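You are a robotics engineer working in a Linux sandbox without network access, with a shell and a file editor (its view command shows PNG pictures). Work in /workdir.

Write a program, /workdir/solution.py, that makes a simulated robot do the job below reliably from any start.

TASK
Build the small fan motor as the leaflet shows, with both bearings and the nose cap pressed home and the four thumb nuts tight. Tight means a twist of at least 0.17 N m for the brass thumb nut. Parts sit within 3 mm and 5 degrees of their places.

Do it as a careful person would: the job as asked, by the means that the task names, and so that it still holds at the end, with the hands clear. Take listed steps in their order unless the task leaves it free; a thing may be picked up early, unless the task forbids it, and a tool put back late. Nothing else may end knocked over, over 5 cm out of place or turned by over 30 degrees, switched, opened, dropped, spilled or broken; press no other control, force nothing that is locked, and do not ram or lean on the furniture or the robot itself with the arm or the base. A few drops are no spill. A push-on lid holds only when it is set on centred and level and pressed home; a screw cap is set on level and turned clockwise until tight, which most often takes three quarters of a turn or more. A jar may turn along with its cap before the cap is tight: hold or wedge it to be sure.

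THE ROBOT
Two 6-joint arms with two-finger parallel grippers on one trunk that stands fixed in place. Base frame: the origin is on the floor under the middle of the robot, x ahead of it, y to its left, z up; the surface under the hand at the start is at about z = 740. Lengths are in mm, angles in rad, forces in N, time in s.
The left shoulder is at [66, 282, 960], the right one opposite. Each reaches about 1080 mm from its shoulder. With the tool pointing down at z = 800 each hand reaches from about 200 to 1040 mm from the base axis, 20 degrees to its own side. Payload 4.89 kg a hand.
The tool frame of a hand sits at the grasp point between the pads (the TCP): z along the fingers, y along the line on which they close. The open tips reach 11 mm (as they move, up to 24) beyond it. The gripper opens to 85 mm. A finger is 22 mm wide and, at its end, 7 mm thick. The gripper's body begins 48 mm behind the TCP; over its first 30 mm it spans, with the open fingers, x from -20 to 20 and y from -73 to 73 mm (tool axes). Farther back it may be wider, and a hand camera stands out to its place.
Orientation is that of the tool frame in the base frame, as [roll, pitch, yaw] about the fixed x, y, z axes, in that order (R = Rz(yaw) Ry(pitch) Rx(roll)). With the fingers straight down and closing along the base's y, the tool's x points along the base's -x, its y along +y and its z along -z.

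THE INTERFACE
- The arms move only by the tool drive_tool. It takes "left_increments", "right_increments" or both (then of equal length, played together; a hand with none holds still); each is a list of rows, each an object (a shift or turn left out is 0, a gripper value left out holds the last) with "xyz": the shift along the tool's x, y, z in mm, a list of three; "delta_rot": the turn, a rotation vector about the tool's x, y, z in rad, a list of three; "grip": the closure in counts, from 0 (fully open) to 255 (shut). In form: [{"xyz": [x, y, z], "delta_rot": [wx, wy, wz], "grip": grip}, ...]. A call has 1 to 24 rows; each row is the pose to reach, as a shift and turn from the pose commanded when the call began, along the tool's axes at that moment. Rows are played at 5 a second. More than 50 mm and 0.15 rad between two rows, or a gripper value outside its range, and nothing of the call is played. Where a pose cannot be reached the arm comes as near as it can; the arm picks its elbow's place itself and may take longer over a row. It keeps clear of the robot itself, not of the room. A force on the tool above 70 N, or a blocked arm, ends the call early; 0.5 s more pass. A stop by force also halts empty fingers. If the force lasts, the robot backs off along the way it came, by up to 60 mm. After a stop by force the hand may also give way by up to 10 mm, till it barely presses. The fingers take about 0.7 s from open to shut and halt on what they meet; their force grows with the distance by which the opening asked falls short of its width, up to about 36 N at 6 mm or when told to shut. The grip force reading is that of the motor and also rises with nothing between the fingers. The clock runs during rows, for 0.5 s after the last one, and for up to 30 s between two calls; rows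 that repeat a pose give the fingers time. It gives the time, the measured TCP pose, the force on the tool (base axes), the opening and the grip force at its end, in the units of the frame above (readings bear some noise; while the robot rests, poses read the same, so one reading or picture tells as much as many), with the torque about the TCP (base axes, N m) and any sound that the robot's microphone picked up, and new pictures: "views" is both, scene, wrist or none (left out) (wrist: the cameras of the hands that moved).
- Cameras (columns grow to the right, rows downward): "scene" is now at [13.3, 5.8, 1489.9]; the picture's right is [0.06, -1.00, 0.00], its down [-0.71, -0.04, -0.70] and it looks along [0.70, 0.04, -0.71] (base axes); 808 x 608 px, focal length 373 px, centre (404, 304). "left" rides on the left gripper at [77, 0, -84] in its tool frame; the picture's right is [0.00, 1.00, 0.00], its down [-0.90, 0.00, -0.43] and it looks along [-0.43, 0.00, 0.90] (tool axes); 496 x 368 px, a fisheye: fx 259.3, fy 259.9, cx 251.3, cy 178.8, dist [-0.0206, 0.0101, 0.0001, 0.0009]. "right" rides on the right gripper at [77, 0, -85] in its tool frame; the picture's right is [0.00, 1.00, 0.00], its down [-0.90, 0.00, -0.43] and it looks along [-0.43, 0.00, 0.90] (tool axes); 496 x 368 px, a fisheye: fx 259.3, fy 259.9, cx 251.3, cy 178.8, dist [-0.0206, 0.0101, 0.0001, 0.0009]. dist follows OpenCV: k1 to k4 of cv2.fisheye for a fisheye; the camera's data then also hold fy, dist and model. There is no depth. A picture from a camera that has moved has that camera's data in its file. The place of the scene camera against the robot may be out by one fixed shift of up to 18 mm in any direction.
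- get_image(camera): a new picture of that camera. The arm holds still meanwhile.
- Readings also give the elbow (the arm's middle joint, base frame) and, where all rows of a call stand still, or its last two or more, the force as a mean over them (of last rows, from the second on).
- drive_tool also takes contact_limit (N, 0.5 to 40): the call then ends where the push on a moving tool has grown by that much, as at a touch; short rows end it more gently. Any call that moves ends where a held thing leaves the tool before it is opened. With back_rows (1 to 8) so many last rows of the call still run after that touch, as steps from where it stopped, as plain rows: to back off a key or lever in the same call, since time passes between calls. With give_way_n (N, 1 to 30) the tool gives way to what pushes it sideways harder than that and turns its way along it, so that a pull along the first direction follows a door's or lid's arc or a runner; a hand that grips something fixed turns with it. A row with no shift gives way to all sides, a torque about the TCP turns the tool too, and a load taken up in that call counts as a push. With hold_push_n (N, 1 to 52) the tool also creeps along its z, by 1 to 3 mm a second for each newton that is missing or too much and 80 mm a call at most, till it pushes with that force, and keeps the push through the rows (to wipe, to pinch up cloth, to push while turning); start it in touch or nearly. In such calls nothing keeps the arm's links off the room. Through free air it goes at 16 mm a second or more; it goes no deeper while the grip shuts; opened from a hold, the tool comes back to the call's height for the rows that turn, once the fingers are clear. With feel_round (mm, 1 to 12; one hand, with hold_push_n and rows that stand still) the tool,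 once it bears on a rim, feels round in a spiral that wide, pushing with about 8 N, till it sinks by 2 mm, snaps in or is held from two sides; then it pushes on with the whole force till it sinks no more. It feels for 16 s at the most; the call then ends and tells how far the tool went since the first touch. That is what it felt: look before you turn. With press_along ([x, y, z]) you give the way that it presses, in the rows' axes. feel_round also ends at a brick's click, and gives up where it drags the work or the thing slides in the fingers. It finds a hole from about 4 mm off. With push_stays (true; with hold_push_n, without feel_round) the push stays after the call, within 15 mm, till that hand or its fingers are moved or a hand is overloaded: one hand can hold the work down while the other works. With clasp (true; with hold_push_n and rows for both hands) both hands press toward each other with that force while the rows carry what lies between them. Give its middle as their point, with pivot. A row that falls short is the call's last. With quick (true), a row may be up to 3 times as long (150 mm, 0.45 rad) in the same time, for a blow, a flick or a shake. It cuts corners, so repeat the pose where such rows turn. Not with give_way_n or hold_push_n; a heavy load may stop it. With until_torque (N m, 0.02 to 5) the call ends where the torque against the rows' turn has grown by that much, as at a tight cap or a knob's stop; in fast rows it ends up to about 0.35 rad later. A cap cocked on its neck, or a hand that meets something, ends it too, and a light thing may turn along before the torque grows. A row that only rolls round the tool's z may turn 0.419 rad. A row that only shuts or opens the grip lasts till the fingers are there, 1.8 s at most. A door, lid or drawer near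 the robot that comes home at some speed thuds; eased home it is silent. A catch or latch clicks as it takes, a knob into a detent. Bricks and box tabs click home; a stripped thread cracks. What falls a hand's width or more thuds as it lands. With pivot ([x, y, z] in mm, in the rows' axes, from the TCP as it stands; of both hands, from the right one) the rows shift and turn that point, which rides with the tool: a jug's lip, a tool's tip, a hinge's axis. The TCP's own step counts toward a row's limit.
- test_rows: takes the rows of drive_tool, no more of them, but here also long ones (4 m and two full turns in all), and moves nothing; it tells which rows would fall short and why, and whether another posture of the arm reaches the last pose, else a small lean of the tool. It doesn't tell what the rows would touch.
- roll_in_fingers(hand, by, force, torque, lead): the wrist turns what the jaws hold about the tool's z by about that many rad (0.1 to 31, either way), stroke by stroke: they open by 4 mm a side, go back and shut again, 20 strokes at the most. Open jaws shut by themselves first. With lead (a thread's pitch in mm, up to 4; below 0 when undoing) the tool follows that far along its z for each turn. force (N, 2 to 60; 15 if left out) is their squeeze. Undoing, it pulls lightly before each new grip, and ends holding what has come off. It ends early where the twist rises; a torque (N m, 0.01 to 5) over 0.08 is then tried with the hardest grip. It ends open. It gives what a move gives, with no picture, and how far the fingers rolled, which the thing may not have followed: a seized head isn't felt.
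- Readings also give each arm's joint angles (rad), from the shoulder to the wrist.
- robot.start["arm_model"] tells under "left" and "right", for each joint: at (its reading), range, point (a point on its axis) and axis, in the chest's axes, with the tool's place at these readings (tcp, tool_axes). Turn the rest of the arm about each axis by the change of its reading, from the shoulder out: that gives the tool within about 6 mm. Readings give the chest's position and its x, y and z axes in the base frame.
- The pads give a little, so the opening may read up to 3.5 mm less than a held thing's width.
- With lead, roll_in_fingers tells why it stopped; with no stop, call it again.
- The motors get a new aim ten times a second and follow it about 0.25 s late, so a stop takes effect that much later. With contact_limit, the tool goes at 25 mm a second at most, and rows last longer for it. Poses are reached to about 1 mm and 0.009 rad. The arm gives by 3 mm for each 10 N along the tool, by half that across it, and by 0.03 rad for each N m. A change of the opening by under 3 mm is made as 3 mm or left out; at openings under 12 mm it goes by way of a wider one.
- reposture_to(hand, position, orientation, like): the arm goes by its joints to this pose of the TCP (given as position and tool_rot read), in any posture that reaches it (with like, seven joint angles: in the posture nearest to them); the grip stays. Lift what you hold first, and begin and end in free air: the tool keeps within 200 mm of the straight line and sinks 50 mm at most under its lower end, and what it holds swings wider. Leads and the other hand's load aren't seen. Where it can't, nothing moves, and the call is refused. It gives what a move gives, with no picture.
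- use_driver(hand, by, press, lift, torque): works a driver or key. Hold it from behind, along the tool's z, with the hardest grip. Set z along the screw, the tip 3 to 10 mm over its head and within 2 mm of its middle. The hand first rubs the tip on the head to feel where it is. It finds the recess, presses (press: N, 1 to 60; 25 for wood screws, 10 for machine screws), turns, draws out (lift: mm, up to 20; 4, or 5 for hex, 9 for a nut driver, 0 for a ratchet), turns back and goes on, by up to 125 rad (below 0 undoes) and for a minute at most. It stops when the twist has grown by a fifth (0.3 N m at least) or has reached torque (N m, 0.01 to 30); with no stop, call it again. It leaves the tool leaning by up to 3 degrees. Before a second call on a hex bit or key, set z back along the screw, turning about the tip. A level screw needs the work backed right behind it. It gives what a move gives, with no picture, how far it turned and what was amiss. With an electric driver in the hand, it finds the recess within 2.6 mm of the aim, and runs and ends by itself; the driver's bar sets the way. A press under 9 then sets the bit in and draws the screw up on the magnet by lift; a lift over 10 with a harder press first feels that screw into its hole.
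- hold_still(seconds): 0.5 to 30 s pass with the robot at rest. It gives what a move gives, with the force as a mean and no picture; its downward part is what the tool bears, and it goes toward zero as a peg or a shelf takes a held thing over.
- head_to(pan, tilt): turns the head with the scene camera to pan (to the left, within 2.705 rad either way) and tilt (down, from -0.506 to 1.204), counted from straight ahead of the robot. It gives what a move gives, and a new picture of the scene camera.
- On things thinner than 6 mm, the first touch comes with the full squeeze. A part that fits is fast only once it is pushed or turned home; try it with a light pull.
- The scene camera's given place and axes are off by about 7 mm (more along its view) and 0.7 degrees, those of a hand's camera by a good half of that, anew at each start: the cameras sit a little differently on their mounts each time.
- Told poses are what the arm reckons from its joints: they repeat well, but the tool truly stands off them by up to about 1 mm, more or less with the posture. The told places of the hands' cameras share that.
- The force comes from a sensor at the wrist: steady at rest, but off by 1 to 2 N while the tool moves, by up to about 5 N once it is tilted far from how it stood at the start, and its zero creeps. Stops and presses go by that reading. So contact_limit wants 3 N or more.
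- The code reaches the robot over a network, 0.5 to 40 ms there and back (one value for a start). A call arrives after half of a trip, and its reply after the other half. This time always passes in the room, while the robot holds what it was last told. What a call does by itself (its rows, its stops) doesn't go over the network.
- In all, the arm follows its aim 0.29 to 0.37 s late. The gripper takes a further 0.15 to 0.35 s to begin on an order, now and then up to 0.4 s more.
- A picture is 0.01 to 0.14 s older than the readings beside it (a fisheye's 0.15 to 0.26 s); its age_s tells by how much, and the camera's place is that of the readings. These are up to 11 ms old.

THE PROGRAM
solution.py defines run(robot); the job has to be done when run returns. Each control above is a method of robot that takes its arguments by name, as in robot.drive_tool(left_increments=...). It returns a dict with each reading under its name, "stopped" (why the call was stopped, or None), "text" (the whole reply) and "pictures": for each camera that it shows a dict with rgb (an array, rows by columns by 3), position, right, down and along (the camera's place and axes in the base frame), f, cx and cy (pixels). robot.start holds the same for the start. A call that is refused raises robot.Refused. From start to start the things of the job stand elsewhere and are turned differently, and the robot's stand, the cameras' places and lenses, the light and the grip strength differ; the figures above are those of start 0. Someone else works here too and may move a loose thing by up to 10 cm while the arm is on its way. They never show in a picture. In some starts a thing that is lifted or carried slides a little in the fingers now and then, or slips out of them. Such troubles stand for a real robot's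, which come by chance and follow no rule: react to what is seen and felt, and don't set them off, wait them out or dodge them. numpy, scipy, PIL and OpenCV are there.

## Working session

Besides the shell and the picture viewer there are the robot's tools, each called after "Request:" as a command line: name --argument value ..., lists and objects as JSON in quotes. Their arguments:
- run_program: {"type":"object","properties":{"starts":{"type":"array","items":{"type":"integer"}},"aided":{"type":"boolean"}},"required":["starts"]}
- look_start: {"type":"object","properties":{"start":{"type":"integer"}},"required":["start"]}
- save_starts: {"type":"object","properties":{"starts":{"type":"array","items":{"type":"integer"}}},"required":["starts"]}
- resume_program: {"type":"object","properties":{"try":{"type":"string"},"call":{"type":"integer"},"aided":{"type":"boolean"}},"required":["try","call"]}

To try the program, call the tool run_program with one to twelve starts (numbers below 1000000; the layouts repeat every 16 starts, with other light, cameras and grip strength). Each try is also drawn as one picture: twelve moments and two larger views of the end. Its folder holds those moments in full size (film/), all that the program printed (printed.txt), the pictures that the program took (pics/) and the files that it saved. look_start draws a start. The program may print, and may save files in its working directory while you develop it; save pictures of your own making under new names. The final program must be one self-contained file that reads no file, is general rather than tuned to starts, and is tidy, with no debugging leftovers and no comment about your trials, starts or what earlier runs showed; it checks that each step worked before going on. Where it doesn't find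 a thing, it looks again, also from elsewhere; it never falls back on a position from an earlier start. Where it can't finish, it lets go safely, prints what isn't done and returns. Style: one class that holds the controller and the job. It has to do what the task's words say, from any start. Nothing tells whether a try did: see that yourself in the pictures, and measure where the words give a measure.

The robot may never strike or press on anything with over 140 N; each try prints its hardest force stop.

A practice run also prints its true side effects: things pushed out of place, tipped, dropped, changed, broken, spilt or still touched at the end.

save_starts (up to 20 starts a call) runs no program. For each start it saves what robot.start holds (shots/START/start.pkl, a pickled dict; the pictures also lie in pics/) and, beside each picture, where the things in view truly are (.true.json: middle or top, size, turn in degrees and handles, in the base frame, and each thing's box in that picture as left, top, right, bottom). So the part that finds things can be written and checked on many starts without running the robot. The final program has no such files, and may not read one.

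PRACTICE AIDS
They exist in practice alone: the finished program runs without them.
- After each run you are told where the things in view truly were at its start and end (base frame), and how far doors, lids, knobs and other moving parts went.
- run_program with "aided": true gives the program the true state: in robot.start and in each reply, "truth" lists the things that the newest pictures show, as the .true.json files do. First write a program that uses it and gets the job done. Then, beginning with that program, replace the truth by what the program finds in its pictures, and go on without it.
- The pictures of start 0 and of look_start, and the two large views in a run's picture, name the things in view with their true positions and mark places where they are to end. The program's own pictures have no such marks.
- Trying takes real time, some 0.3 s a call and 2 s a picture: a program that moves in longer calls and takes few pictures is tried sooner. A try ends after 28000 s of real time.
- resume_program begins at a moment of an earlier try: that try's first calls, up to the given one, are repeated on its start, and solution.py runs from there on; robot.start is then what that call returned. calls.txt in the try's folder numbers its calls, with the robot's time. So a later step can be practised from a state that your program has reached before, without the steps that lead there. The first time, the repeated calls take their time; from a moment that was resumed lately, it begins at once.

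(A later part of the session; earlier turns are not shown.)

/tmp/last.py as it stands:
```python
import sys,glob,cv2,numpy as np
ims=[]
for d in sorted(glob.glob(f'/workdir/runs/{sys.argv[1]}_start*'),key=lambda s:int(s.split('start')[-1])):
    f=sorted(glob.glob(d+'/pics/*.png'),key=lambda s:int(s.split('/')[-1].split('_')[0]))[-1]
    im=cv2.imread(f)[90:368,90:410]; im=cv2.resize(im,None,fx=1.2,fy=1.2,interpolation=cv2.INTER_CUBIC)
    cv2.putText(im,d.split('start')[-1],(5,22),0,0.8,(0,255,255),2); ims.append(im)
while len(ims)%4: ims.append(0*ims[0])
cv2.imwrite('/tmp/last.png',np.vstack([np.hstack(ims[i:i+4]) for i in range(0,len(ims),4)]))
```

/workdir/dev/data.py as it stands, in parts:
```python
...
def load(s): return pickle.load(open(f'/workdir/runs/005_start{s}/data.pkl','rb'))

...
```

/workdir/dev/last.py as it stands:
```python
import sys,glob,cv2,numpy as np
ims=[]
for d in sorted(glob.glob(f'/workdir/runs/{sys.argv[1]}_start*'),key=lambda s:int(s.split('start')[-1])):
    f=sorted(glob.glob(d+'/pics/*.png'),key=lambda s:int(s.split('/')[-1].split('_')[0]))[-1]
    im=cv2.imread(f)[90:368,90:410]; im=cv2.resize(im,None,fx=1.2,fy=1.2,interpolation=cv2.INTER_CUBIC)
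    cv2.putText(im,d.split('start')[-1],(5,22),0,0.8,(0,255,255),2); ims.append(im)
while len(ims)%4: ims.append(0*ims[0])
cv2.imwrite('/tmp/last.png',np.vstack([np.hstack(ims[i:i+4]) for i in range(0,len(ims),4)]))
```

Request:
run_program --starts '[88,89,90,91,92,93,94,95,96,97,98,99]' --aided false

```text
start 88: the program ran to its end; ended at 2429 s after 620 calls; force stops 0; side effects: none; picture: runs/020_start88/film.png
truly, at the start (base frame, mm): short spacer middle [548.0, 246.0, 763.0], turned 147.0 degrees; long spacer middle [589.0, -319.0, 766.0], turned 134.0 degrees; short spacer middle [540.0, 359.0, 763.0], turned -98.0 degrees; long spacer middle [622.0, -276.0, 766.0], turned 75.0 degrees; short spacer middle [530.0, 390.0, 751.0], turned -150.0 degrees; long spacer middle [705.0, -428.0, 754.0], turned 31.0 degrees; short spacer middle [793.0, 381.0, 746.0], turned 176.0 degrees; long spacer middle [627.0, -383.0, 766.0], turned 2.0 degrees; wound stator middle [514.0, -43.0, 770.0], turned 139.0 degrees; cage rotor middle [686.0, 118.0, 815.0], turned -91.0 degrees; motor front plate middle [556.0, -189.0, 761.0], turned -155.0 degrees; shaft collar middle [664.0, 267.0, 759.0], turned -92.0 degrees; blue fan middle [720.0, -189.0, 763.0], turned -90.0 degrees; sealed bearing middle [811.0, 60.0, 753.0], turned -101.0 degrees; sealed bearing middle [710.0, 450.0, 744.0], turned -115.0 degrees; brass thumb nut middle [706.0, -340.0, 764.0], turned -113.0 degrees
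truly, at the end (base frame, mm): long spacer middle [629.0, -52.0, 816.0], turned 104.0 degrees; short spacer middle [629.0, -52.0, 775.0], turned -14.0 degrees; long spacer middle [629.0, 10.0, 816.0], turned 57.0 degrees; short spacer middle [629.0, 10.0, 775.0], turned -117.0 degrees; long spacer middle [691.0, -52.0, 816.0], turned 14.0 degrees; short spacer middle [691.0, -52.0, 775.0], turned 116.0 degrees; wound stator middle [659.0, -21.0, 794.0], turned 179.0 degrees; cage rotor middle [660.0, -20.0, 833.0], turned -91.0 degrees; motor front plate middle [660.0, -21.0, 839.0], turned 180.0 degrees; shaft collar middle [660.0, -20.0, 857.0], turned -92.0 degrees; blue fan middle [660.0, -24.0, 875.0], turned -90.0 degrees; sealed bearing middle [660.0, -21.0, 845.0], turned -105.0 degrees; brass thumb nut middle [629.0, 11.0, 848.0], turned -125.0 degrees; brass thumb nut middle [691.0, 10.0, 848.0], turned -126.0 degrees; brass thumb nut middle [691.0, -52.0, 848.0], turned 54.0 degrees; brass thumb nut middle [629.0, -51.0, 848.0], turned -126.0 degrees
The motor is built.

start 89: the program ran to its end; ended at 2779 s after 703 calls; force stops 0; side effects: none; picture: runs/020_start89/film.png
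truly, at the start (base frame, mm): short spacer middle [685.0, 343.0, 763.0], turned 8.0 degrees; long spacer middle [634.0, -413.0, 754.0], turned -143.0 degrees; short spacer middle [873.0, 363.0, 763.0], turned 14.0 degrees; long spacer middle [782.0, -218.0, 766.0], turned 108.0 degrees; short spacer middle [962.0, 332.0, 751.0], turned 33.0 degrees; long spacer middle [819.0, -425.0, 754.0], turned -66.0 degrees; short spacer middle [815.0, 335.0, 763.0], turned 60.0 degrees; long spacer middle [674.0, -407.0, 766.0], turned 57.0 degrees; wound stator middle [715.0, 119.0, 770.0], turned -123.0 degrees; cage rotor middle [652.0, -30.0, 815.0], turned 81.0 degrees; motor front plate middle [681.0, -234.0, 761.0], turned -89.0 degrees; shaft collar middle [692.0, 396.0, 747.0], turned -42.0 degrees; blue fan middle [865.0, -171.0, 763.0], turned 4.0 degrees; sealed bearing middle [831.0, 385.0, 744.0], turned 68.0 degrees; brass thumb nut middle [954.0, -253.0, 764.0], turned 110.0 degrees; brass thumb nut middle [722.0, -420.0, 752.0], turned -123.0 degrees
truly, at the end (base frame, mm): short spacer middle [780.0, 12.0, 775.0], turned 74.0 degrees; long spacer middle [779.0, -50.0, 816.0], turned 108.0 degrees; long spacer middle [780.0, 12.0, 816.0], turned -81.0 degrees; short spacer middle [779.0, -51.0, 775.0], turned 119.0 degrees; wound stator middle [810.0, -19.0, 794.0], turned -90.0 degrees; cage rotor middle [810.0, -19.0, 833.0], turned 81.0 degrees; motor front plate middle [810.0, -20.0, 839.0], turned 0.0 degrees; shaft collar middle [810.0, -19.0, 857.0], turned 33.0 degrees; blue fan middle [814.0, -20.0, 875.0], turned -17.0 degrees; sealed bearing middle [810.0, -20.0, 845.0], turned -165.0 degrees; brass thumb nut middle [779.0, 12.0, 848.0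], turned 94.0 degrees; brass thumb nut middle [841.0, -50.0, 848.0], turned -179.0 degrees; brass thumb nut middle [841.0, 12.0, 848.0], turned 32.0 degrees; brass thumb nut middle [779.0, -50.0, 848.0], turned -25.0 degrees; nose cap middle [810.0, -19.0, 899.0], turned 53.0 degrees; khaki work shorts middle [778.0, -744.0, 775.0], its own corners (two of the hem, then the upper outer ends) [[765.0, -792.0, 741.0], [886.0, -784.0, 741.0], [895.0, -676.0, 744.0], [747.0, -652.0, 743.0]], the middle of its top edge [851.0, -723.0, 741.0], 17% lying open
The motor is built.

start 90: the program ran to its end; ended at 2515 s after 657 calls; force stops 0; side effects: none; picture: runs/020_start90/film.png
truly, at the start (base frame, mm): short spacer middle [590.0, 243.0, 763.0], turned 7.0 degrees; long spacer middle [551.0, -367.0, 766.0], turned 91.0 degrees; short spacer middle [722.0, 182.0, 763.0], turned -32.0 degrees; long spacer middle [742.0, -371.0, 766.0], turned 65.0 degrees; short spacer middle [575.0, 290.0, 746.0], turned -174.0 degrees; long spacer middle [713.0, -453.0, 766.0], turned -143.0 degrees; short spacer middle [824.0, 180.0, 763.0], turned -15.0 degrees; long spacer middle [666.0, -500.0, 766.0], turned -91.0 degrees; wound stator middle [546.0, -175.0, 770.0], turned 178.0 degrees; cage rotor middle [583.0, -69.0, 815.0], turned 119.0 degrees; motor front plate middle [570.0, -288.0, 761.0], turned 10.0 degrees; shaft collar middle [642.0, 268.0, 759.0], turned -29.0 degrees; blue fan middle [770.0, -288.0, 763.0], turned -90.0 degrees; sealed bearing middle [541.0, 178.0, 754.0], turned 98.0 degrees; sealed bearing middle [703.0, 275.0, 754.0], turned 33.0 degrees; brass thumb nut middle [684.0, -399.0, 764.0], turned 64.0 degrees
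truly, at the end (base frame, mm): short spacer middle [680.0, -89.0, 775.0], turned 14.0 degrees; long spacer middle [742.0, -151.0, 816.0], turned 76.0 degrees; short spacer middle [680.0, -151.0, 775.0], turned 28.0 degrees; short spacer middle [741.0, -152.0, 775.0], turned -24.0 degrees; long spacer middle [679.0, -152.0, 816.0], turned -130.0 degrees; long spacer middle [680.0, -89.0, 816.0], turned -106.0 degrees; wound stator middle [710.0, -120.0, 794.0], turned 179.0 degrees; cage rotor middle [710.0, -120.0, 833.0], turned 119.0 degrees; motor front plate middle [710.0, -120.0, 839.0], turned 0.0 degrees; shaft collar middle [710.0, -120.0, 857.0], turned -30.0 degrees; blue fan middle [711.0, -124.0, 875.0], turned -90.0 degrees; sealed bearing middle [710.0, -120.0, 845.0], turned 105.0 degrees; brass thumb nut middle [742.0, -89.0, 848.0], turned 84.0 degrees; brass thumb nut middle [741.0, -151.0, 848.0], turned 141.0 degrees; brass thumb nut middle [680.0, -89.0, 848.0], turned -22.0 degrees; brass thumb nut middle [679.0, -151.0, 848.0], turned -83.0 degrees
The motor is built.

start 91: the program ran to its end; ended at 2387 s after 603 calls; force stops 0; side effects: none; picture: runs/020_start91/film.png
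truly, at the start (base frame, mm): short spacer middle [485.0, 300.0, 763.0], turned -90.0 degrees; long spacer middle [515.0, -274.0, 766.0], turned -118.0 degrees; short spacer middle [665.0, 414.0, 763.0], turned -64.0 degrees; long spacer middle [643.0, -272.0, 766.0], turned -177.0 degrees; short spacer middle [490.0, 418.0, 763.0], turned 126.0 degrees; long spacer middle [524.0, -389.0, 754.0], turned -111.0 degrees; short spacer middle [733.0, 344.0, 763.0], turned -67.0 degrees; long spacer middle [537.0, -351.0, 766.0], turned 35.0 degrees; wound stator middle [459.0, 66.0, 770.0], turned 104.0 degrees; cage rotor middle [643.0, 166.0, 815.0], turned -83.0 degrees; motor front plate middle [477.0, -145.0, 761.0], turned 176.0 degrees; shaft collar middle [738.0, 390.0, 759.0], turned 75.0 degrees; blue fan middle [670.0, -139.0, 763.0], turned -90.0 degrees; sealed bearing middle [665.0, 285.0, 756.0], turned -74.0 degrees; sealed bearing middle [592.0, 352.0, 756.0], turned -31.0 degrees; brass thumb nut middle [817.0, -135.0, 750.0], turned 77.0 degrees
truly, at the end (base frame, mm): long spacer middle [578.0, -1.0, 816.0], turned -98.0 degrees; short spacer middle [640.0, -2.0, 775.0], turned -23.0 degrees; long spacer middle [578.0, 61.0, 816.0], turned 168.0 degrees; short spacer middle [579.0, 61.0, 775.0], turned 158.0 degrees; long spacer middle [640.0, -2.0, 816.0], turned -127.0 degrees; short spacer middle [578.0, -1.0, 775.0], turned -23.0 degrees; wound stator middle [609.0, 29.0, 794.0], turned 90.0 degrees; cage rotor middle [609.0, 29.0, 833.0], turned -83.0 degrees; motor front plate middle [609.0, 29.0, 839.0], turned 179.0 degrees; shaft collar middle [609.0, 30.0, 857.0], turned 74.0 degrees; blue fan middle [610.0, 26.0, 875.0], turned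 -91.0 degrees; sealed bearing middle [609.0, 29.0, 845.0], turned -75.0 degrees; brass thumb nut middle [578.0, 61.0, 848.0], turned 93.0 degrees; brass thumb nut middle [640.0, -2.0, 848.0], turned 63.0 degrees; brass thumb nut middle [578.0, -1.0, 848.0], turned 101.0 degrees; brass thumb nut middle [640.0, 60.0, 848.0], turned 122.0 degrees
The motor is built.

start 92: the program ran to its end; ended at 2483 s after 649 calls; force stops 0; side effects: none; picture: runs/020_start92/film.png
truly, at the start (base frame, mm): short spacer middle [678.0, 398.0, 763.0], turned 109.0 degrees; long spacer middle [650.0, -275.0, 766.0], turned 167.0 degrees; short spacer middle [691.0, 450.0, 751.0], turned 123.0 degrees; long spacer middle [660.0, -202.0, 766.0], turned 71.0 degrees; short spacer middle [685.0, 365.0, 763.0], turned -90.0 degrees; long spacer middle [774.0, -380.0, 754.0], turned -102.0 degrees; short spacer middle [919.0, 360.0, 763.0], turned -21.0 degrees; long spacer middle [672.0, -378.0, 746.0], turned 0.0 degrees; wound stator middle [689.0, 201.0, 770.0], turned 65.0 degrees; cage rotor middle [847.0, 216.0, 815.0], turned -62.0 degrees; motor front plate middle [736.0, -156.0, 761.0], turned 82.0 degrees; shaft collar middle [711.0, 396.0, 759.0], turned -176.0 degrees; blue fan middle [870.0, -139.0, 763.0], turned -90.0 degrees; sealed bearing middle [921.0, 241.0, 756.0], turned -121.0 degrees; sealed bearing middle [867.0, 354.0, 756.0], turned 86.0 degrees; brass thumb nut middle [810.0, -240.0, 764.0], turned -90.0 degrees
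truly, at the end (base frame, mm): long spacer middle [779.0, 60.0, 816.0], turned 150.0 degrees; short spacer middle [841.0, -2.0, 775.0], turned 163.0 degrees; long spacer middle [779.0, -2.0, 816.0], turned 81.0 degrees; short spacer middle [779.0, 60.0, 775.0], turned -76.0 degrees; short spacer middle [779.0, -2.0, 775.0], turned 21.0 degrees; long spacer middle [841.0, -3.0, 816.0], turned -171.0 degrees; wound stator middle [809.0, 29.0, 794.0], turned 90.0 degrees; cage rotor middle [810.0, 29.0, 833.0], turned -62.0 degrees; motor front plate middle [810.0, 29.0, 839.0], turned 89.0 degrees; shaft collar middle [810.0, 29.0, 857.0], turned 180.0 degrees; blue fan middle [810.0, 25.0, 875.0], turned -90.0 degrees; sealed bearing middle [810.0, 29.0, 845.0], turned -135.0 degrees; brass thumb nut middle [779.0, 60.0, 848.0], turned -109.0 degrees; brass thumb nut middle [841.0, 60.0, 848.0], turned -44.0 degrees; brass thumb nut middle [841.0, -2.0, 848.0], turned 36.0 degrees; brass thumb nut middle [779.0, -2.0, 848.0], turned -110.0 degrees
The motor is built.

start 93: the program ran to its end; ended at 2327 s after 612 calls; force stops 0; side effects: none; picture: runs/020_start93/film.png
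truly, at the start (base frame, mm): short spacer middle [535.0, 250.0, 763.0], turned -90.0 degrees; long spacer middle [593.0, -246.0, 766.0], turned -104.0 degrees; short spacer middle [761.0, 278.0, 763.0], turned -99.0 degrees; long spacer middle [528.0, -312.0, 766.0], turned -123.0 degrees; short spacer middle [516.0, 400.0, 751.0], turned 163.0 degrees; long spacer middle [694.0, -354.0, 766.0], turned 179.0 degrees; short spacer middle [771.0, 354.0, 763.0], turned 137.0 degrees; long spacer middle [698.0, -398.0, 766.0], turned 100.0 degrees; wound stator middle [506.0, 49.0, 770.0], turned 166.0 degrees; cage rotor middle [689.0, 103.0, 815.0], turned -123.0 degrees; motor front plate middle [819.0, -397.0, 758.0], turned -82.0 degrees; shaft collar middle [609.0, 383.0, 747.0], turned 149.0 degrees; blue fan middle [720.0, -189.0, 763.0], turned -90.0 degrees; sealed bearing middle [797.0, 131.0, 756.0], turned 103.0 degrees; sealed bearing middle [666.0, 254.0, 756.0], turned -97.0 degrees; brass thumb nut middle [790.0, -53.0, 764.0], turned 114.0 degrees
truly, at the end (base frame, mm): long spacer middle [691.0, -50.0, 816.0], turned -127.0 degrees; short spacer middle [629.0, -50.0, 775.0], turned -66.0 degrees; long spacer middle [629.0, -50.0, 816.0], turned -168.0 degrees; short spacer middle [691.0, -50.0, 775.0], turned -158.0 degrees; long spacer middle [629.0, 12.0, 816.0], turned 164.0 degrees; short spacer middle [629.0, 12.0, 775.0], turned -173.0 degrees; wound stator middle [660.0, -20.0, 794.0], turned -180.0 degrees; cage rotor middle [660.0, -20.0, 833.0], turned -122.0 degrees; motor front plate middle [661.0, -19.0, 839.0], turned -90.0 degrees; shaft collar middle [661.0, -19.0, 857.0], turned -92.0 degrees; blue fan middle [661.0,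 -23.0, 875.0], turned -91.0 degrees; sealed bearing middle [661.0, -19.0, 845.0], turned 105.0 degrees; brass thumb nut middle [691.0, -50.0, 848.0], turned 70.0 degrees; brass thumb nut middle [629.0, -50.0, 848.0], turned -177.0 degrees; brass thumb nut middle [629.0, 12.0, 848.0], turned -102.0 degrees; brass thumb nut middle [691.0, 12.0, 848.0], turned 25.0 degrees
The motor is built.

start 94: the program ran to its end; ended at 2394 s after 640 calls; force stops 0; side effects: none; picture: runs/020_start94/film.png
truly, at the start (base frame, mm): short spacer middle [963.0, 384.0, 751.0], turned 62.0 degrees; long spacer middle [665.0, -270.0, 766.0], turned -36.0 degrees; short spacer middle [875.0, 440.0, 751.0], turned 53.0 degrees; long spacer middle [954.0, -244.0, 766.0], turned 128.0 degrees; short spacer middle [687.0, 455.0, 751.0], turned 7.0 degrees; long spacer middle [759.0, -308.0, 766.0], turned -65.0 degrees; short spacer middle [725.0, 342.0, 763.0], turned 1.0 degrees; long spacer middle [671.0, -394.0, 754.0], turned -178.0 degrees; wound stator middle [804.0, 211.0, 770.0], turned -98.0 degrees; cage rotor middle [700.0, -10.0, 815.0], turned -120.0 degrees; motor front plate middle [712.0, -149.0, 761.0], turned 43.0 degrees; shaft collar middle [762.0, 360.0, 759.0], turned -42.0 degrees; blue fan middle [889.0, -137.0, 763.0], turned 0.0 degrees; sealed bearing middle [646.0, 335.0, 756.0], turned -98.0 degrees; sealed bearing middle [822.0, 461.0, 744.0], turned 23.0 degrees; brass thumb nut middle [638.0, -48.0, 752.0], turned 82.0 degrees
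truly, at the end (base frame, mm): short spacer middle [840.0, -1.0, 775.0], turned 111.0 degrees; long spacer middle [779.0, -2.0, 816.0], turned -7.0 degrees; short spacer middle [778.0, 60.0, 775.0], turned 17.0 degrees; long spacer middle [840.0, -1.0, 816.0], turned 114.0 degrees; short spacer middle [779.0, -2.0, 775.0], turned 15.0 degrees; long spacer middle [778.0, 61.0, 816.0], turned -172.0 degrees; wound stator middle [810.0, 30.0, 794.0], turned -90.0 degrees; cage rotor middle [809.0, 30.0, 833.0], turned -122.0 degrees; motor front plate middle [809.0, 30.0, 839.0], turned 1.0 degrees; shaft collar middle [809.0, 30.0, 857.0], turned -39.0 degrees; blue fan middle [813.0, 29.0, 875.0], turned -17.0 degrees; sealed bearing middle [809.0, 30.0, 845.0], turned -100.0 degrees; brass thumb nut middle [840.0, -1.0, 848.0], turned 69.0 degrees; brass thumb nut middle [778.0, 60.0, 848.0], turned 4.0 degrees; brass thumb nut middle [840.0, 61.0, 848.0], turned -70.0 degrees; brass thumb nut middle [778.0, -2.0, 848.0], turned 32.0 degrees
The motor is built.

start 95: the program ran to its end; ended at 2420 s after 619 calls; force stops 1, the hardest at 70 N; side effects: none; picture: runs/020_start95/film.png
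truly, at the start (base frame, mm): short spacer middle [621.0, 306.0, 751.0], turned -115.0 degrees; long spacer middle [749.0, -376.0, 766.0], turned -139.0 degrees; short spacer middle [756.0, 266.0, 763.0], turned 139.0 degrees; long spacer middle [584.0, -383.0, 754.0], turned 46.0 degrees; short spacer middle [632.0, 247.0, 763.0], turned -4.0 degrees; long spacer middle [701.0, -528.0, 754.0], turned 96.0 degrees; short spacer middle [811.0, 187.0, 763.0], turned -44.0 degrees; long spacer middle [766.0, -527.0, 754.0], turned -116.0 degrees; wound stator middle [626.0, -171.0, 770.0], turned 125.0 degrees; cage rotor middle [717.0, 17.0, 815.0], turned -86.0 degrees; motor front plate middle [670.0, -280.0, 761.0], turned -90.0 degrees; shaft collar middle [878.0, 268.0, 759.0], turned 42.0 degrees; blue fan middle [820.0, -289.0, 763.0], turned -90.0 degrees; sealed bearing middle [899.0, 11.0, 756.0], turned -51.0 degrees; sealed bearing middle [799.0, 255.0, 756.0], turned 128.0 degrees; brass thumb nut middle [637.0, -426.0, 764.0], turned -60.0 degrees
truly, at the end (base frame, mm): short spacer middle [728.0, -88.0, 775.0], turned -63.0 degrees; long spacer middle [790.0, -88.0, 816.0], turned -124.0 degrees; short spacer middle [790.0, -150.0, 775.0], turned -169.0 degrees; short spacer middle [728.0, -150.0, 775.0], turned -9.0 degrees; long spacer middle [728.0, -150.0, 816.0], turned 111.0 degrees; short spacer middle [790.0, -89.0, 775.0], turned 3.0 degrees; long spacer middle [728.0, -88.0, 816.0], turned -129.0 degrees; wound stator middle [759.0, -120.0, 794.0], turned 90.0 degrees; cage rotor middle [759.0, -119.0, 833.0], turned -86.0 degrees; motor front plate middle [759.0, -119.0, 839.0], turned 180.0 degrees; shaft collar middle [760.0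, -119.0, 857.0], turned 37.0 degrees; blue fan middle [760.0, -123.0, 875.0], turned -90.0 degrees; sealed bearing middle [759.0, -119.0, 845.0], turned -47.0 degrees; brass thumb nut middle [728.0, -150.0, 848.0], turned 22.0 degrees; brass thumb nut middle [728.0, -88.0, 848.0], turned 4.0 degrees; brass thumb nut middle [790.0, -151.0, 848.0], turned 91.0 degrees
The motor is built.

start 96: the program ran to its end; ended at 2751 s after 705 calls; force stops 0; side effects: none; picture: runs/020_start96/film.png
truly, at the start (base frame, mm): short spacer middle [685.0, 375.0, 763.0], turned 110.0 degrees; long spacer middle [770.0, -263.0, 766.0], turned -95.0 degrees; short spacer middle [775.0, 340.0, 763.0], turned -100.0 degrees; long spacer middle [636.0, -61.0, 754.0], turned -161.0 degrees; short spacer middle [722.0, 298.0, 763.0], turned 58.0 degrees; long spacer middle [863.0, -393.0, 754.0], turned -70.0 degrees; short spacer middle [882.0, 413.0, 763.0], turned -95.0 degrees; long spacer middle [765.0, -375.0, 754.0], turned -124.0 degrees; wound stator middle [646.0, 217.0, 770.0], turned 175.0 degrees; cage rotor middle [826.0, 155.0, 815.0], turned 89.0 degrees; motor front plate middle [731.0, -126.0, 761.0], turned -117.0 degrees; shaft collar middle [799.0, 405.0, 759.0], turned 139.0 degrees; blue fan middle [889.0, -166.0, 763.0], turned -170.0 degrees; sealed bearing middle [640.0, 337.0, 754.0], turned -144.0 degrees; sealed bearing middle [721.0, 417.0, 756.0], turned 45.0 degrees; brass thumb nut middle [934.0, -33.0, 764.0], turned 13.0 degrees
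truly, at the end (base frame, mm): short spacer middle [780.0, 62.0, 775.0], turned 104.0 degrees; short spacer middle [780.0, 0.0, 775.0], turned -71.0 degrees; long spacer middle [841.0, 0.0, 816.0], turned -175.0 degrees; long spacer middle [780.0, 0.0, 816.0], turned -54.0 degrees; short spacer middle [841.0, 0.0, 775.0], turned -54.0 degrees; long spacer middle [780.0, 62.0, 816.0], turned -139.0 degrees; wound stator middle [811.0, 31.0, 794.0], turned 180.0 degrees; cage rotor middle [810.0, 31.0, 833.0], turned 89.0 degrees; motor front plate middle [811.0, 31.0, 839.0], turned -90.0 degrees; shaft collar middle [810.0, 31.0, 857.0], turned 141.0 degrees; blue fan middle [807.0, 30.0, 875.0], turned -162.0 degrees; sealed bearing middle [811.0, 31.0, 845.0], turned -153.0 degrees; brass thumb nut middle [779.0, 62.0, 848.0], turned -17.0 degrees; brass thumb nut middle [841.0, 0.0, 848.0], turned 126.0 degrees; brass thumb nut middle [779.0, 0.0, 848.0], turned 21.0 degrees; nose cap middle [810.0, 31.0, 899.0], turned 106.0 degrees
The motor is built.

start 97: the program ran to its end; ended at 2636 s after 685 calls; force stops 0; side effects: none; picture: runs/020_start97/film.png
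truly, at the start (base frame, mm): short spacer middle [556.0, 247.0, 763.0], turned -90.0 degrees; long spacer middle [625.0, -292.0, 766.0], turned 116.0 degrees; short spacer middle [732.0, 342.0, 763.0], turned 47.0 degrees; long spacer middle [766.0, -44.0, 766.0], turned 142.0 degrees; short spacer middle [535.0, 315.0, 763.0], turned -90.0 degrees; long spacer middle [590.0, -422.0, 754.0], turned 96.0 degrees; short spacer middle [755.0, 312.0, 763.0], turned 34.0 degrees; long spacer middle [646.0, -398.0, 766.0], turned 70.0 degrees; wound stator middle [540.0, 156.0, 770.0], turned -144.0 degrees; cage rotor middle [703.0, 145.0, 815.0], turned 149.0 degrees; motor front plate middle [522.0, -238.0, 761.0], turned 7.0 degrees; shaft collar middle [672.0, 306.0, 759.0], turned 57.0 degrees; blue fan middle [720.0, -189.0, 763.0], turned -90.0 degrees; sealed bearing middle [779.0, 217.0, 756.0], turned -106.0 degrees; sealed bearing middle [648.0, 438.0, 744.0], turned -58.0 degrees; brass thumb nut middle [721.0, -292.0, 764.0], turned -19.0 degrees
truly, at the end (base frame, mm): short spacer middle [630.0, 11.0, 775.0], turned -25.0 degrees; long spacer middle [693.0, -52.0, 816.0], turned 100.0 degrees; long spacer middle [631.0, -52.0, 816.0], turned 113.0 degrees; short spacer middle [631.0, -52.0, 775.0], turned -45.0 degrees; long spacer middle [630.0, 10.0, 816.0], turned 82.0 degrees; short spacer middle [692.0, -51.0, 775.0], turned 60.0 degrees; wound stator middle [662.0, -20.0, 794.0], turned -179.0 degrees; cage rotor middle [661.0, -21.0, 833.0], turned 149.0 degrees; motor front plate middle [661.0, -21.0, 839.0], turned 91.0 degrees; shaft collar middle [661.0, -21.0, 857.0], turned 57.0 degrees; blue fan middle [662.0, -25.0, 875.0], turned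 -88.0 degrees; sealed bearing middle [661.0, -21.0, 845.0], turned -106.0 degrees; brass thumb nut middle [692.0, 11.0, 848.0], turned 0.0 degrees; brass thumb nut middle [692.0, -51.0, 848.0], turned -174.0 degrees; brass thumb nut middle [630.0, 10.0, 848.0], turned 52.0 degrees; brass thumb nut middle [630.0, -52.0, 848.0], turned 25.0 degrees
The motor is built.

start 98: the program ran to its end; ended at 2386 s after 624 calls; force stops 0; side effects: none; picture: runs/020_start98/film.png
truly, at the start (base frame, mm): short spacer middle [565.0, 248.0, 763.0], turned -124.0 degrees; long spacer middle [563.0, -312.0, 766.0], turned -81.0 degrees; short spacer middle [784.0, 281.0, 763.0], turned -102.0 degrees; long spacer middle [866.0, -221.0, 754.0], turned 130.0 degrees; short spacer middle [566.0, 330.0, 763.0], turned 2.0 degrees; long spacer middle [728.0, -390.0, 766.0], turned 140.0 degrees; short spacer middle [617.0, 361.0, 763.0], turned -114.0 degrees; long spacer middle [765.0, -436.0, 754.0], turned -63.0 degrees; wound stator middle [572.0, 4.0, 770.0], turned -166.0 degrees; cage rotor middle [773.0, 167.0, 815.0], turned -100.0 degrees; motor front plate middle [567.0, -241.0, 761.0], turned -14.0 degrees; shaft collar middle [849.0, 342.0, 759.0], turned 49.0 degrees; blue fan middle [770.0, -188.0, 763.0], turned -90.0 degrees; sealed bearing middle [639.0, 207.0, 756.0], turned 23.0 degrees; sealed bearing middle [692.0, 300.0, 756.0], turned -135.0 degrees; brass thumb nut middle [721.0, -344.0, 764.0], turned 39.0 degrees
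truly, at the end (base frame, mm): short spacer middle [679.0, 12.0, 775.0], turned -64.0 degrees; long spacer middle [680.0, 12.0, 816.0], turned -112.0 degrees; long spacer middle [741.0, -50.0, 816.0], turned 115.0 degrees; short spacer middle [679.0, -50.0, 775.0], turned 73.0 degrees; long spacer middle [680.0, -50.0, 816.0], turned 156.0 degrees; short spacer middle [741.0, -50.0, 775.0], turned -65.0 degrees; wound stator middle [710.0, -19.0, 794.0], turned 180.0 degrees; cage rotor middle [710.0, -19.0, 833.0], turned -100.0 degrees; motor front plate middle [711.0, -19.0, 839.0], turned 0.0 degrees; shaft collar middle [711.0, -19.0, 857.0], turned 49.0 degrees; blue fan middle [711.0, -22.0, 875.0], turned -90.0 degrees; sealed bearing middle [711.0, -19.0, 845.0], turned -20.0 degrees; brass thumb nut middle [741.0, 12.0, 848.0], turned 57.0 degrees; brass thumb nut middle [741.0, -50.0, 848.0], turned -86.0 degrees; brass thumb nut middle [679.0, -50.0, 848.0], turned -10.0 degrees; brass thumb nut middle [679.0, 12.0, 848.0], turned 27.0 degrees
The motor is built.

start 99: the program ran to its end; ended at 2601 s after 696 calls; force stops 0; side effects: none; picture: runs/020_start99/film.png
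truly, at the start (base frame, mm): short spacer middle [804.0, 356.0, 763.0], turned 166.0 degrees; long spacer middle [508.0, -247.0, 766.0], turned 167.0 degrees; short spacer middle [712.0, 401.0, 763.0], turned -118.0 degrees; long spacer middle [623.0, -231.0, 766.0], turned 29.0 degrees; short spacer middle [814.0, 408.0, 751.0], turned 162.0 degrees; long spacer middle [789.0, -356.0, 766.0], turned 35.0 degrees; short spacer middle [544.0, 431.0, 751.0], turned 140.0 degrees; long spacer middle [677.0, -388.0, 754.0], turned -164.0 degrees; wound stator middle [517.0, 2.0, 770.0], turned 38.0 degrees; cage rotor middle [763.0, 137.0, 815.0], turned -146.0 degrees; motor front plate middle [505.0, -122.0, 761.0], turned -2.0 degrees; shaft collar middle [780.0, 437.0, 749.0], turned 2.0 degrees; blue fan middle [720.0, -139.0, 763.0], turned -90.0 degrees; sealed bearing middle [484.0, 283.0, 751.0], turned 164.0 degrees; sealed bearing middle [711.0, 341.0, 756.0], turned 16.0 degrees; brass thumb nut middle [616.0, -187.0, 764.0], turned -107.0 degrees
truly, at the end (base frame, mm): short spacer middle [629.0, -2.0, 775.0], turned -161.0 degrees; long spacer middle [629.0, -2.0, 816.0], turned 173.0 degrees; short spacer middle [691.0, -2.0, 775.0], turned 127.0 degrees; long spacer middle [690.0, -2.0, 816.0], turned 19.0 degrees; short spacer middle [629.0, 60.0, 775.0], turned -169.0 degrees; long spacer middle [628.0, 60.0, 816.0], turned -174.0 degrees; wound stator middle [659.0, 30.0, 794.0], turned 0.0 degrees; cage rotor middle [659.0, 29.0, 833.0], turned -146.0 degrees; motor front plate middle [659.0, 29.0, 839.0], turned 0.0 degrees; shaft collar middle [660.0, 29.0, 857.0], turned 89.0 degrees; blue fan middle [659.0, 25.0, 875.0], turned -90.0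 degrees; sealed bearing middle [659.0, 29.0, 845.0], turned 166.0 degrees; brass thumb nut middle [690.0, 60.0, 848.0], turned -87.0 degrees; brass thumb nut middle [628.0, 60.0, 848.0], turned -132.0 degrees; brass thumb nut middle [690.0, -2.0, 848.0], turned -117.0 degrees; brass thumb nut middle [628.0, -2.0, 848.0], turned 94.0 degrees
The motor is built.
```

```bash
cd /workdir; python3 dev/last.py 020; cat dev/seq.py; python3 dev/seq.py 020; grep -v "drive_tool$\|roll_in_fingers$" runs/020_start95/calls.txt | head; cat runs/020_start95/printed.txt; cat dev/pics.py
```

```text
import sys,glob,json,numpy as np
for d in sorted(glob.glob(f'/workdir/runs/{sys.argv[1]}_start*'),key=lambda s:int(s.split('start')[-1])):
    fs=sorted(glob.glob(d+'/pics/*t.json'),key=lambda s:int(s.split('/')[-1].split('_')[0]))
    P=[(f.split('/')[-1][:-5],json.load(open(f))) for f in fs]
    high=[abs(p['position'][2]-1015)<1.6 and abs(p['right'][1]-1)<0.002 and min(abs(p['along'][0]-np.sin(0.447+l)) for l in(-0.15,-0.1,0.1,0.15,0.2,0.19,0.23,0.27,0.31,0.35))<0.02 for _,p in P]
    runs=[];i=0
    while i<len(P):
        if high[i]:
            j=i
            while j<len(P) and high[j]: j+=1
            if j-i>=3: runs.append((P[i][0],j-i))
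            i=j
        else: i+=1
    print(d[-2:],len(P),runs)
88 155 [('029_right', 24)]
89 191 [('029_right', 19), ('042_right', 4), ('344_right', 4), ('620_right', 4), ('636_right', 4), ('650_right', 4)]
90 187 [('029_right', 24), ('065_left', 4), ('102_left', 4), ('142_left', 4), ('350_right', 4), ('424_right', 4)]
91 162 [('028_right', 24), ('126_left', 4)]
92 169 [('029_right', 23), ('634_left', 4)]
93 151 [('028_right', 24)]
94 170 [('029_right', 23), ('053_left', 4), ('289_right', 4), ('660_right', 4)]
95 156 [('028_right', 19), ('041_right', 4)]
96 182 [('029_right', 23)]
97 181 [('029_right', 24), ('101_left', 4), ('502_right', 4), ('537_right', 4)]
98 161 [('028_right', 24), ('327_right', 4)]
99 187 [('028_right', 24), ('088_left', 4), ('244_right', 4), ('633_left', 4)]
The motor is built.
import sys,glob,cv2,numpy as np,json
# pics.py RUN FROM TO [cols] [width] -> /tmp/p.png
run,a,b=sys.argv[1],int(sys.argv[2]),int(sys.argv[3]); cols=int(sys.argv[4]) if len(sys.argv)>4 else 4; w=int(sys.argv[5]) if len(sys.argv)>5 else 380
fs=sorted(glob.glob(f'/workdir/runs/{run}/pics/*.png'),key=lambda s:int(s.split('/')[-1].split('_')[0]))
ims=[]
for f in fs:
    n=int(f.split('/')[-1].split('_')[0])
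    if a<=n<=b:
        im=cv2.resize(cv2.imread(f),(w,int(w*368/496)),interpolation=cv2.INTER_AREA); cv2.putText(im,f.split('/')[-1][:-4],(5,18),0,0.6,(0,255,255),2); ims.append(im)
while len(ims)%cols: ims.append(0*ims[0])
cv2.imwrite(sys.argv[6] if len(sys.argv)>6 else '/tmp/p.png',np.vstack([np.hstack(ims[i:i+cols]) for i in range(0,len(ims),cols)]))
```

View /tmp/last.png

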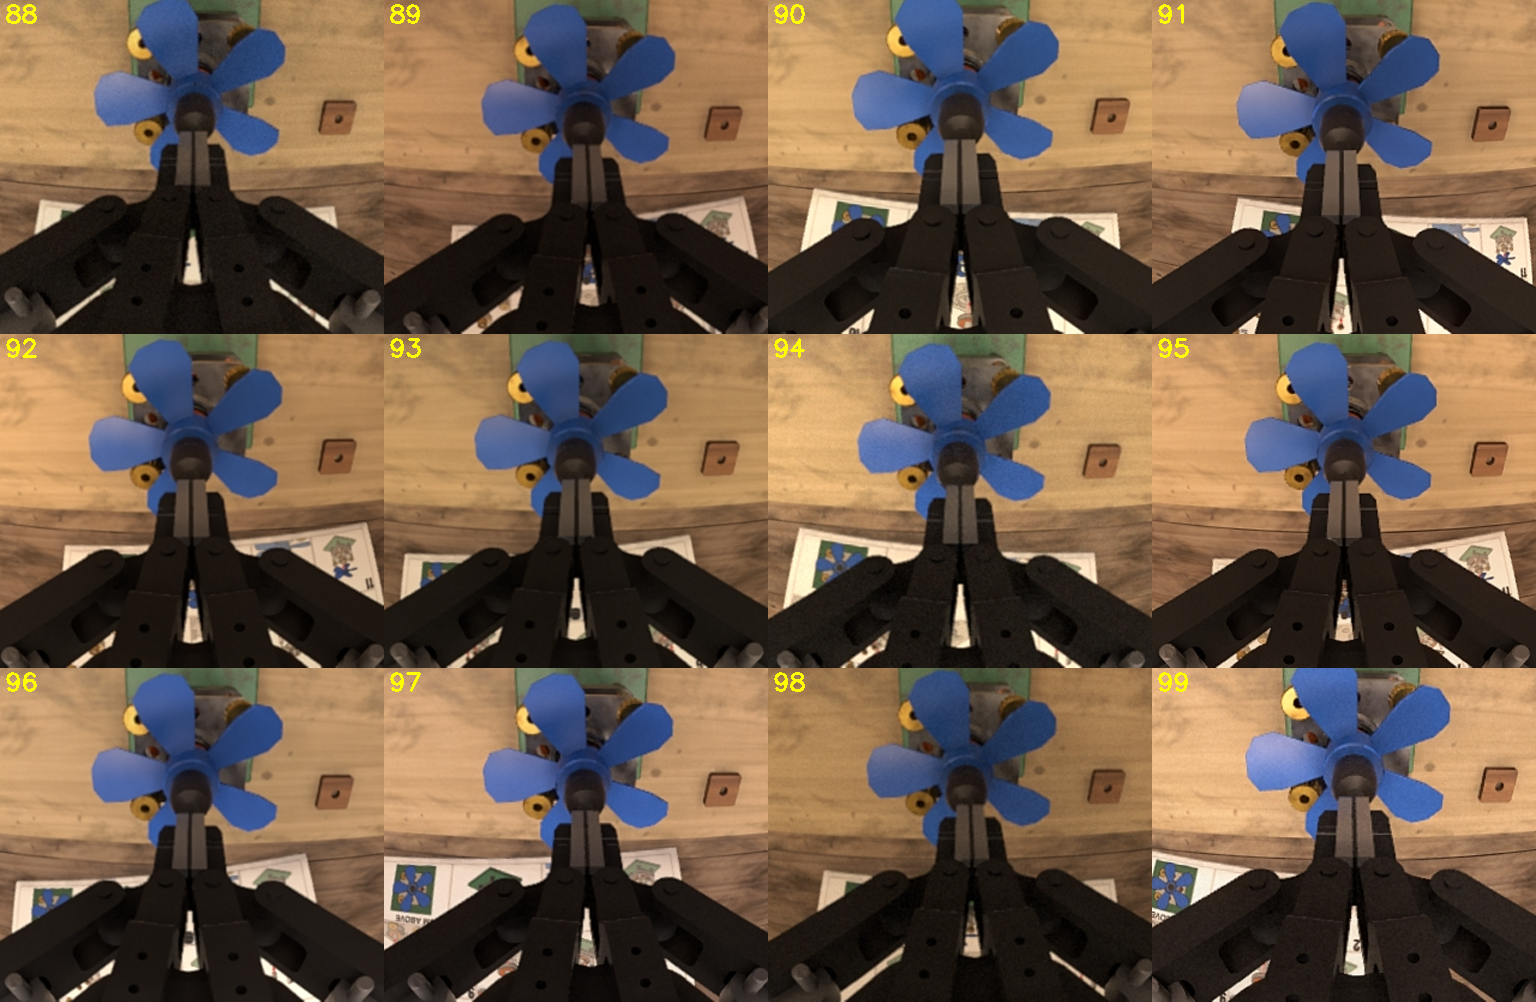

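```bash
cd /workdir; ls runs/020_start95 runs/020_start95/film; python3 - <<'E'
import glob,json,numpy as np
d='runs/020_start95'
C=[l.split() for l in open(d+'/calls.txt')]
T=[0]+[float(c[1]) for c in C]
P={int(f.split('/')[-1].split('_')[0]):(f.split('_')[-1][0],json.load(open(f))) for f in glob.glob(d+'/pics/*t.json')}
print(list(P.values())[0][1].keys())
line=''
for i,c in enumerate(C,1):
    line+=('r' if c[3].startswith('roll') else '')+'%.1f '%(T[i]-T[i-1])
    if i in P and i>42:
        h,p=P[i]; R=np.array([p['right'],p['down'],p['along']]).T; A=R@np.linalg.inv(np.array([[0,1,0],[-.9,0,-.43],[-.43,0,.9]]).T)
        tcp=np.array(p['position'])-A@[77,0,-84.5]
        line+=f'[{i}{h} {tcp[0]:.0f},{tcp[1]:.0f},{tcp[2]:.0f}] '
        if np.hypot(tcp[0]-760,tcp[1]+120)<50: print(line); line=''
    if i==42: line=''
print(line)
E
```

```text
runs/020_start95:
calls.txt
film
film.png
pics
printed.txt
solution.py

runs/020_start95/film:
00_0s.png
01_50s.png
02_137s.png
03_222s.png
04_352s.png
05_549s.png
06_843s.png
07_1041s.png
08_1292s.png
09_1605s.png
10_1982s.png
11_2420s.png
dict_keys(['position', 'right', 'down', 'along', 'f', 'cx', 'cy', 'fy', 'dist', 'model', 'age_s'])
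1.2 4.5 1.1 [45l 799,256,832] 1.8 1.7 1.3 [48l 799,256,833] 1.3 2.2 [50l 800,256,810] 1.7 2.3 2.3 1.9 2.3 8.1 4.0 3.7 6.1 [59l 762,-119,896] 
3.9 2.5 2.1 1.9 4.6 4.3 4.1 1.1 1.4 1.1 3.9 3.9 1.5 2.3 4.0 [74l 761,-120,894] 
3.5 4.0 [76l 632,247,840] 3.7 4.8 1.5 [79l 631,248,838] 2.5 [80l 632,248,816] 2.1 1.9 5.0 3.1 1.7 1.7 4.2 3.7 4.6 [89l 729,-150,900] 
4.5 4.6 4.4 5.5 1.5 2.5 2.1 1.9 [97l 730,-150,894] 
4.4 3.9 1.2 [100l 812,187,837] 1.2 1.2 [102l 811,188,838] 3.9 [103l 811,187,816] 3.9 1.7 2.3 4.1 3.5 4.5 [109l 675,91,810] 4.0 3.7 4.7 1.5 2.6 1.9 1.9 5.8 5.3 [118r 672,92,836] 1.1 1.4 [120r 674,91,838] 1.0 [121r 674,91,816] 4.0 3.9 1.7 2.3 4.3 3.5 4.0 [128r 789,-88,898] 
3.7 4.8 1.5 2.5 2.1 1.9 3.4 3.1 [136r 790,-88,894] 
3.2 1.7 1.7 4.3 [140l 620,306,826] 3.7 4.6 [142l 620,307,826] 4.5 [143l 620,306,804] 4.6 4.3 5.6 1.5 2.5 2.1 1.9 [150l 728,-88,899] 
4.4 3.9 3.9 1.2 1.3 1.1 1.7 1.3 [158l 729,-89,894] 
1.2 12.7 [160l 756,266,838] 1.7 2.5 5.1 [163l 755,267,838] 4.4 [164l 755,267,816] 4.1 5.3 1.8 3.5 2.1 1.9 3.6 [171l 674,91,810] 3.3 1.2 1.7 1.1 3.5 3.2 1.7 [178r 674,91,837] 2.5 4.8 4.0 [181r 674,92,837] 3.8 [182r 674,92,815] 5.0 2.0 3.1 1.9 1.9 5.1 1.2 3.9 [190r 791,-149,898] 
1.1 2.8 1.7 1.9 3.6 3.2 3.9 3.7 4.7 1.6 [200r 791,-148,893] 
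2.4 [201r 626,-169,844] 2.2 1.9 [203r 625,-170,846] 4.3 [204r 625,-169,831] 3.9 3.9 1.2 3.1 1.1 5.1 1.7 [211r 760,-119,889] 
2.5 5.2 4.0 3.7 4.8 1.5 2.5 [218r 759,-119,893] 
2.1 [219r 717,17,913] 1.9 5.5 5.1 [222r 717,18,913] 4.9 [223r 717,18,919] 1.2 3.1 1.1 2.7 1.3 [228r 759,-119,985] 
3.4 1.7 2.5 5.9 4.0 3.8 4.7 [235r 759,-118,936] 
1.5 2.5 [237r 700,-527,829] 2.1 1.9 [239r 701,-526,829] 5.5 [240r 700,-527,810] 5.1 5.1 1.2 3.1 1.1 5.0 1.7 2.5 [248r 729,-150,947] 
5.4 4.0 3.7 4.7 1.5 2.5 [254r 729,-149,936] 
2.1 [255r 749,-375,840] 2.0 5.5 5.3 [258r 748,-374,840] 1.2 [259r 748,-375,821] 3.1 1.1 4.9 1.7 2.5 3.8 4.4 [266r 790,-88,947] 
4.1 3.7 1.7 3.1 2.0 1.9 4.6 4.4 4.3 [275r 790,-87,936] 
1.2 [276r 766,-526,830] 3.1 1.1 [278r 766,-525,830] 2.9 [279r 765,-526,810] 1.7 2.3 12.8 4.3 4.4 3.4 3.3 10.6 [287r 729,-88,948] 
4.1 2.3 2.1 1.9 3.8 3.7 [293r 729,-88,936] 
3.1 [294r 583,-382,829] 1.7 1.7 5.7 [297r 583,-381,828] 4.1 [298r 584,-382,809] 4.1 4.2 4.3 4.4 6.7 2.7 [304r 791,-149,948] 
2.3 2.2 1.8 3.5 3.3 1.2 [310r 791,-150,936] 
1.3 [311r 669,-278,836] 1.1 5.0 1.7 [314r 668,-278,836] 1.3 [315r 669,-278,811] 1.3 2.1 1.7 2.3 2.1 1.9 1.7 [322r 759,-118,922] 
6.9 4.0 3.7 7.8 5.1 4.1 [328r 760,-119,934] 
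2.5 1.9 1.9 4.4 [332l 889,27,832] 4.1 4.1 [334l 881,12,829] 1.1 [335l 904,12,808] 3.2 1.1 2.1 1.7 3.3 r8.6 4.1 [342l 679,16,803] r8.5 4.1 r8.4 4.1 r8.5 4.1 r8.8 [349r 674,17,833] 4.1 r8.8 [351r 675,16,831] 3.9 [352r 674,17,809] r8.8 4.1 r8.4 4.2 r8.4 4.2 r8.4 [359r 760,-119,935] 
3.9 r8.8 4.1 r8.5 4.1 r8.5 4.1 r8.4 4.2 r8.6 4.1 r8.8 4.1 [372r 760,-118,935] 
r8.5 [373r 637,-424,838] 3.9 r8.5 [375r 637,-424,838] 4.1 r12.8 1.3 [378r 638,-425,818] 1.9 5.1 4.5 4.0 3.7 4.9 1.6 [385r 729,-149,944] 
2.3 2.1 1.9 5.0 4.3 4.3 4.3 1.2 3.1 1.1 2.1 1.7 3.3 r8.5 4.1 r8.5 3.9 r8.7 4.2 r8.4 3.9 r8.8 4.1 r8.5 4.1 r8.6 3.9 r8.7 4.2 r8.7 4.1 r9.1 4.1 r8.5 4.1 r8.5 3.9 r8.5 4.1 r8.4 4.1 r8.8 3.9 r8.8 4.1 r8.8 3.9 r15.5 1.3 [434r 728,-150,936] 
1.9 5.7 [436r 620,-491,839] 4.0 3.7 [438r 620,-490,839] 4.9 [439r 620,-491,820] 1.6 2.5 2.0 1.9 4.8 4.5 4.5 1.2 3.1 [448r 790,-87,947] 
1.1 2.3 1.7 1.7 r8.5 3.9 r8.4 4.1 r8.8 4.1 r8.6 4.1 r8.8 4.1 r8.8 4.1 r8.4 4.1 r8.8 3.9 r8.8 4.1 r8.8 4.1 r8.7 4.2 r8.4 4.1 r9.0 4.1 r8.8 4.1 r8.8 4.1 r8.5 4.1 r8.5 4.1 r15.5 1.3 1.9 5.4 4.8 4.5 3.6 3.1 [494r 790,-88,936] 
1.6 [495r 696,-464,839] 2.3 2.1 [497r 696,-464,838] 1.9 [498r 696,-464,819] 5.0 4.9 4.7 1.1 3.1 1.1 2.1 [505r 729,-87,945] 
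1.7 1.7 r8.5 4.1 r8.5 3.9 r8.8 4.1 r8.7 4.1 r8.8 3.8 r8.8 4.1 r8.8 4.1 r8.5 4.1 r8.8 4.1 r8.7 4.0 r8.4 4.1 r8.8 4.1 r8.8 4.1 r8.8 4.1 r8.8 4.1 r9.1 4.1 r8.5 3.9 r16.0 1.3 1.9 4.1 3.7 3.7 3.5 4.5 4.1 5.2 [551r 728,-88,936] 
1.5 [552r 912,-333,827] 2.3 2.1 [554r 912,-332,827] 1.9 4.0 [556r 912,-332,807] 3.7 3.2 1.7 1.8 3.5 3.3 4.4 [563r 791,-149,946] 
4.3 4.0 3.7 4.7 1.5 2.3 1.9 1.9 4.2 3.9 1.1 1.4 1.1 4.6 1.7 1.9 5.5 4.4 4.1 6.0 2.3 2.3 2.3 1.9 3.5 3.3 1.2 1.3 1.1 3.6 1.7 1.7 5.5 4.0 3.7 4.9 1.8 2.7 2.1 1.9 4.1 3.9 1.2 1.3 1.1 1.9 [609r 790,-150,936] 
1.7 1.7 1.3 2.1 [613l 877,268,834] 1.7 2.3 [615l 876,269,834] 2.3 [616l 878,269,810] 1.9 1.3 5.6 
```

```bash
cd /workdir; python3 - <<'E'
import glob,numpy as np
for d in sorted(glob.glob('runs/020_start*')):
    C=[l.split() for l in open(d+'/calls.txt')]; T=np.diff([0]+[float(c[1]) for c in C])
    r=[i for i,c in enumerate(C) if c[3].startswith('roll')][0]
    s=[i for i in range(r-45,r) if abs(T[i]-2.3)<0.06 and abs(T[i+2]-1.9)<0.06 and T[i-1]<2 and 1.9<T[i+1]<2.6 and T[i+3]<2]
    print(d[-2:],[(i+2,T[i-1:i+4].round(1).tolist()) for i in s])
E
tail -3 runs/020_start95/calls.txt; ls runs/020_start95/pics | sort -n | tail -3; sed -n 314,324p runs/020_start95/calls.txt
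```

```text
88 []
89 []
90 [(356, [1.6, 2.3, 2.3, 1.9, 1.8])]
91 []
92 []
93 []
94 []
95 [(320, [1.7, 2.3, 2.1, 1.9, 1.7])]
96 []
97 []
98 []
99 []
617 2413.4 s drive_tool
618 2414.7 s drive_tool
619 2420.3 s drive_tool
671_right.png
684_right.json
684_right.png
314 1012.3 s drive_tool
315 1013.6 s drive_tool
316 1014.9 s drive_tool
317 1017.0 s drive_tool
318 1018.7 s drive_tool
319 1021.0 s drive_tool
320 1023.1 s drive_tool
321 1025.0 s drive_tool
322 1026.7 s drive_tool
323 1033.6 s drive_tool
324 1037.6 s drive_tool
```

```bash
cd /workdir; python3 - <<'E'
import glob,numpy as np
for d in sorted(glob.glob('runs/020_start*')):
    C=[l.split() for l in open(d+'/calls.txt')]; T=np.diff([0]+[float(c[1]) for c in C])
    r=[i for i,c in enumerate(C) if c[3].startswith('roll')][0]
    print(d[-2:],r-27,' '.join('%.1f'%t for t in T[r-28:r-6]))
E
```

```text
88 306 1.7 1.3 1.3 1.9 1.7 2.3 2.4 1.8 1.9 3.8 3.5 4.2 4.0 3.7 4.7 1.6 2.5 2.1 1.9 4.3 4.1 4.1
89 347 1.4 1.3 2.1 1.8 2.3 2.3 1.9 2.2 4.0 3.7 3.4 3.3 4.1 3.7 4.8 1.6 2.3 2.1 1.9 4.4 4.0 3.9
90 365 1.5 2.5 2.1 1.8 3.4 1.9 1.5 2.3 2.5 2.1 2.5 6.8 4.0 3.6 4.8 1.5 2.3 2.1 1.9 4.3 4.1 3.9
91 269 1.2 1.1 4.9 1.9 1.2 1.3 1.8 1.7 2.2 2.3 1.8 1.9 5.8 5.1 4.3 4.1 5.1 1.5 2.5 2.1 1.8 5.2
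92 321 4.9 1.7 1.2 1.3 2.0 1.6 2.2 2.3 1.8 1.9 3.7 3.4 5.1 3.9 3.7 4.7 1.5 2.2 2.0 1.9 4.9 4.6
93 288 4.9 1.6 1.2 1.3 1.8 1.6 2.3 2.2 1.8 1.8 3.7 3.4 4.5 3.9 3.6 4.6 1.5 2.2 2.1 1.8 4.8 4.4
94 318 1.6 1.2 1.2 2.0 1.7 2.2 2.8 1.6 1.8 1.6 3.7 3.4 4.6 3.9 3.6 4.7 1.5 2.4 2.0 1.8 5.7 5.4
95 313 5.0 1.7 1.3 1.3 2.1 1.7 2.3 2.1 1.9 1.7 6.9 4.0 3.7 7.8 5.1 4.1 2.5 1.9 1.9 4.4 4.1 4.1
96 301 5.0 1.7 1.4 1.3 1.9 1.7 2.4 2.3 1.9 2.0 3.8 3.5 5.6 4.0 3.7 4.8 1.6 2.3 2.1 1.9 4.0 3.5
97 306 1.3 1.2 1.9 1.7 2.2 3.0 1.3 1.9 1.6 5.6 3.5 3.3 4.0 3.6 6.5 3.2 2.5 1.9 1.9 4.5 4.3 4.3
98 276 3.7 3.5 4.7 3.9 3.6 4.3 2.5 2.0 2.5 6.6 3.1 3.9 3.7 6.1 2.9 2.3 1.8 1.9 5.7 5.4 1.1 3.1
99 323 1.6 1.3 1.2 1.9 1.7 2.2 2.3 1.8 1.9 3.5 3.3 4.7 4.0 3.6 4.7 1.6 2.2 2.1 1.9 4.9 4.7 4.4
```

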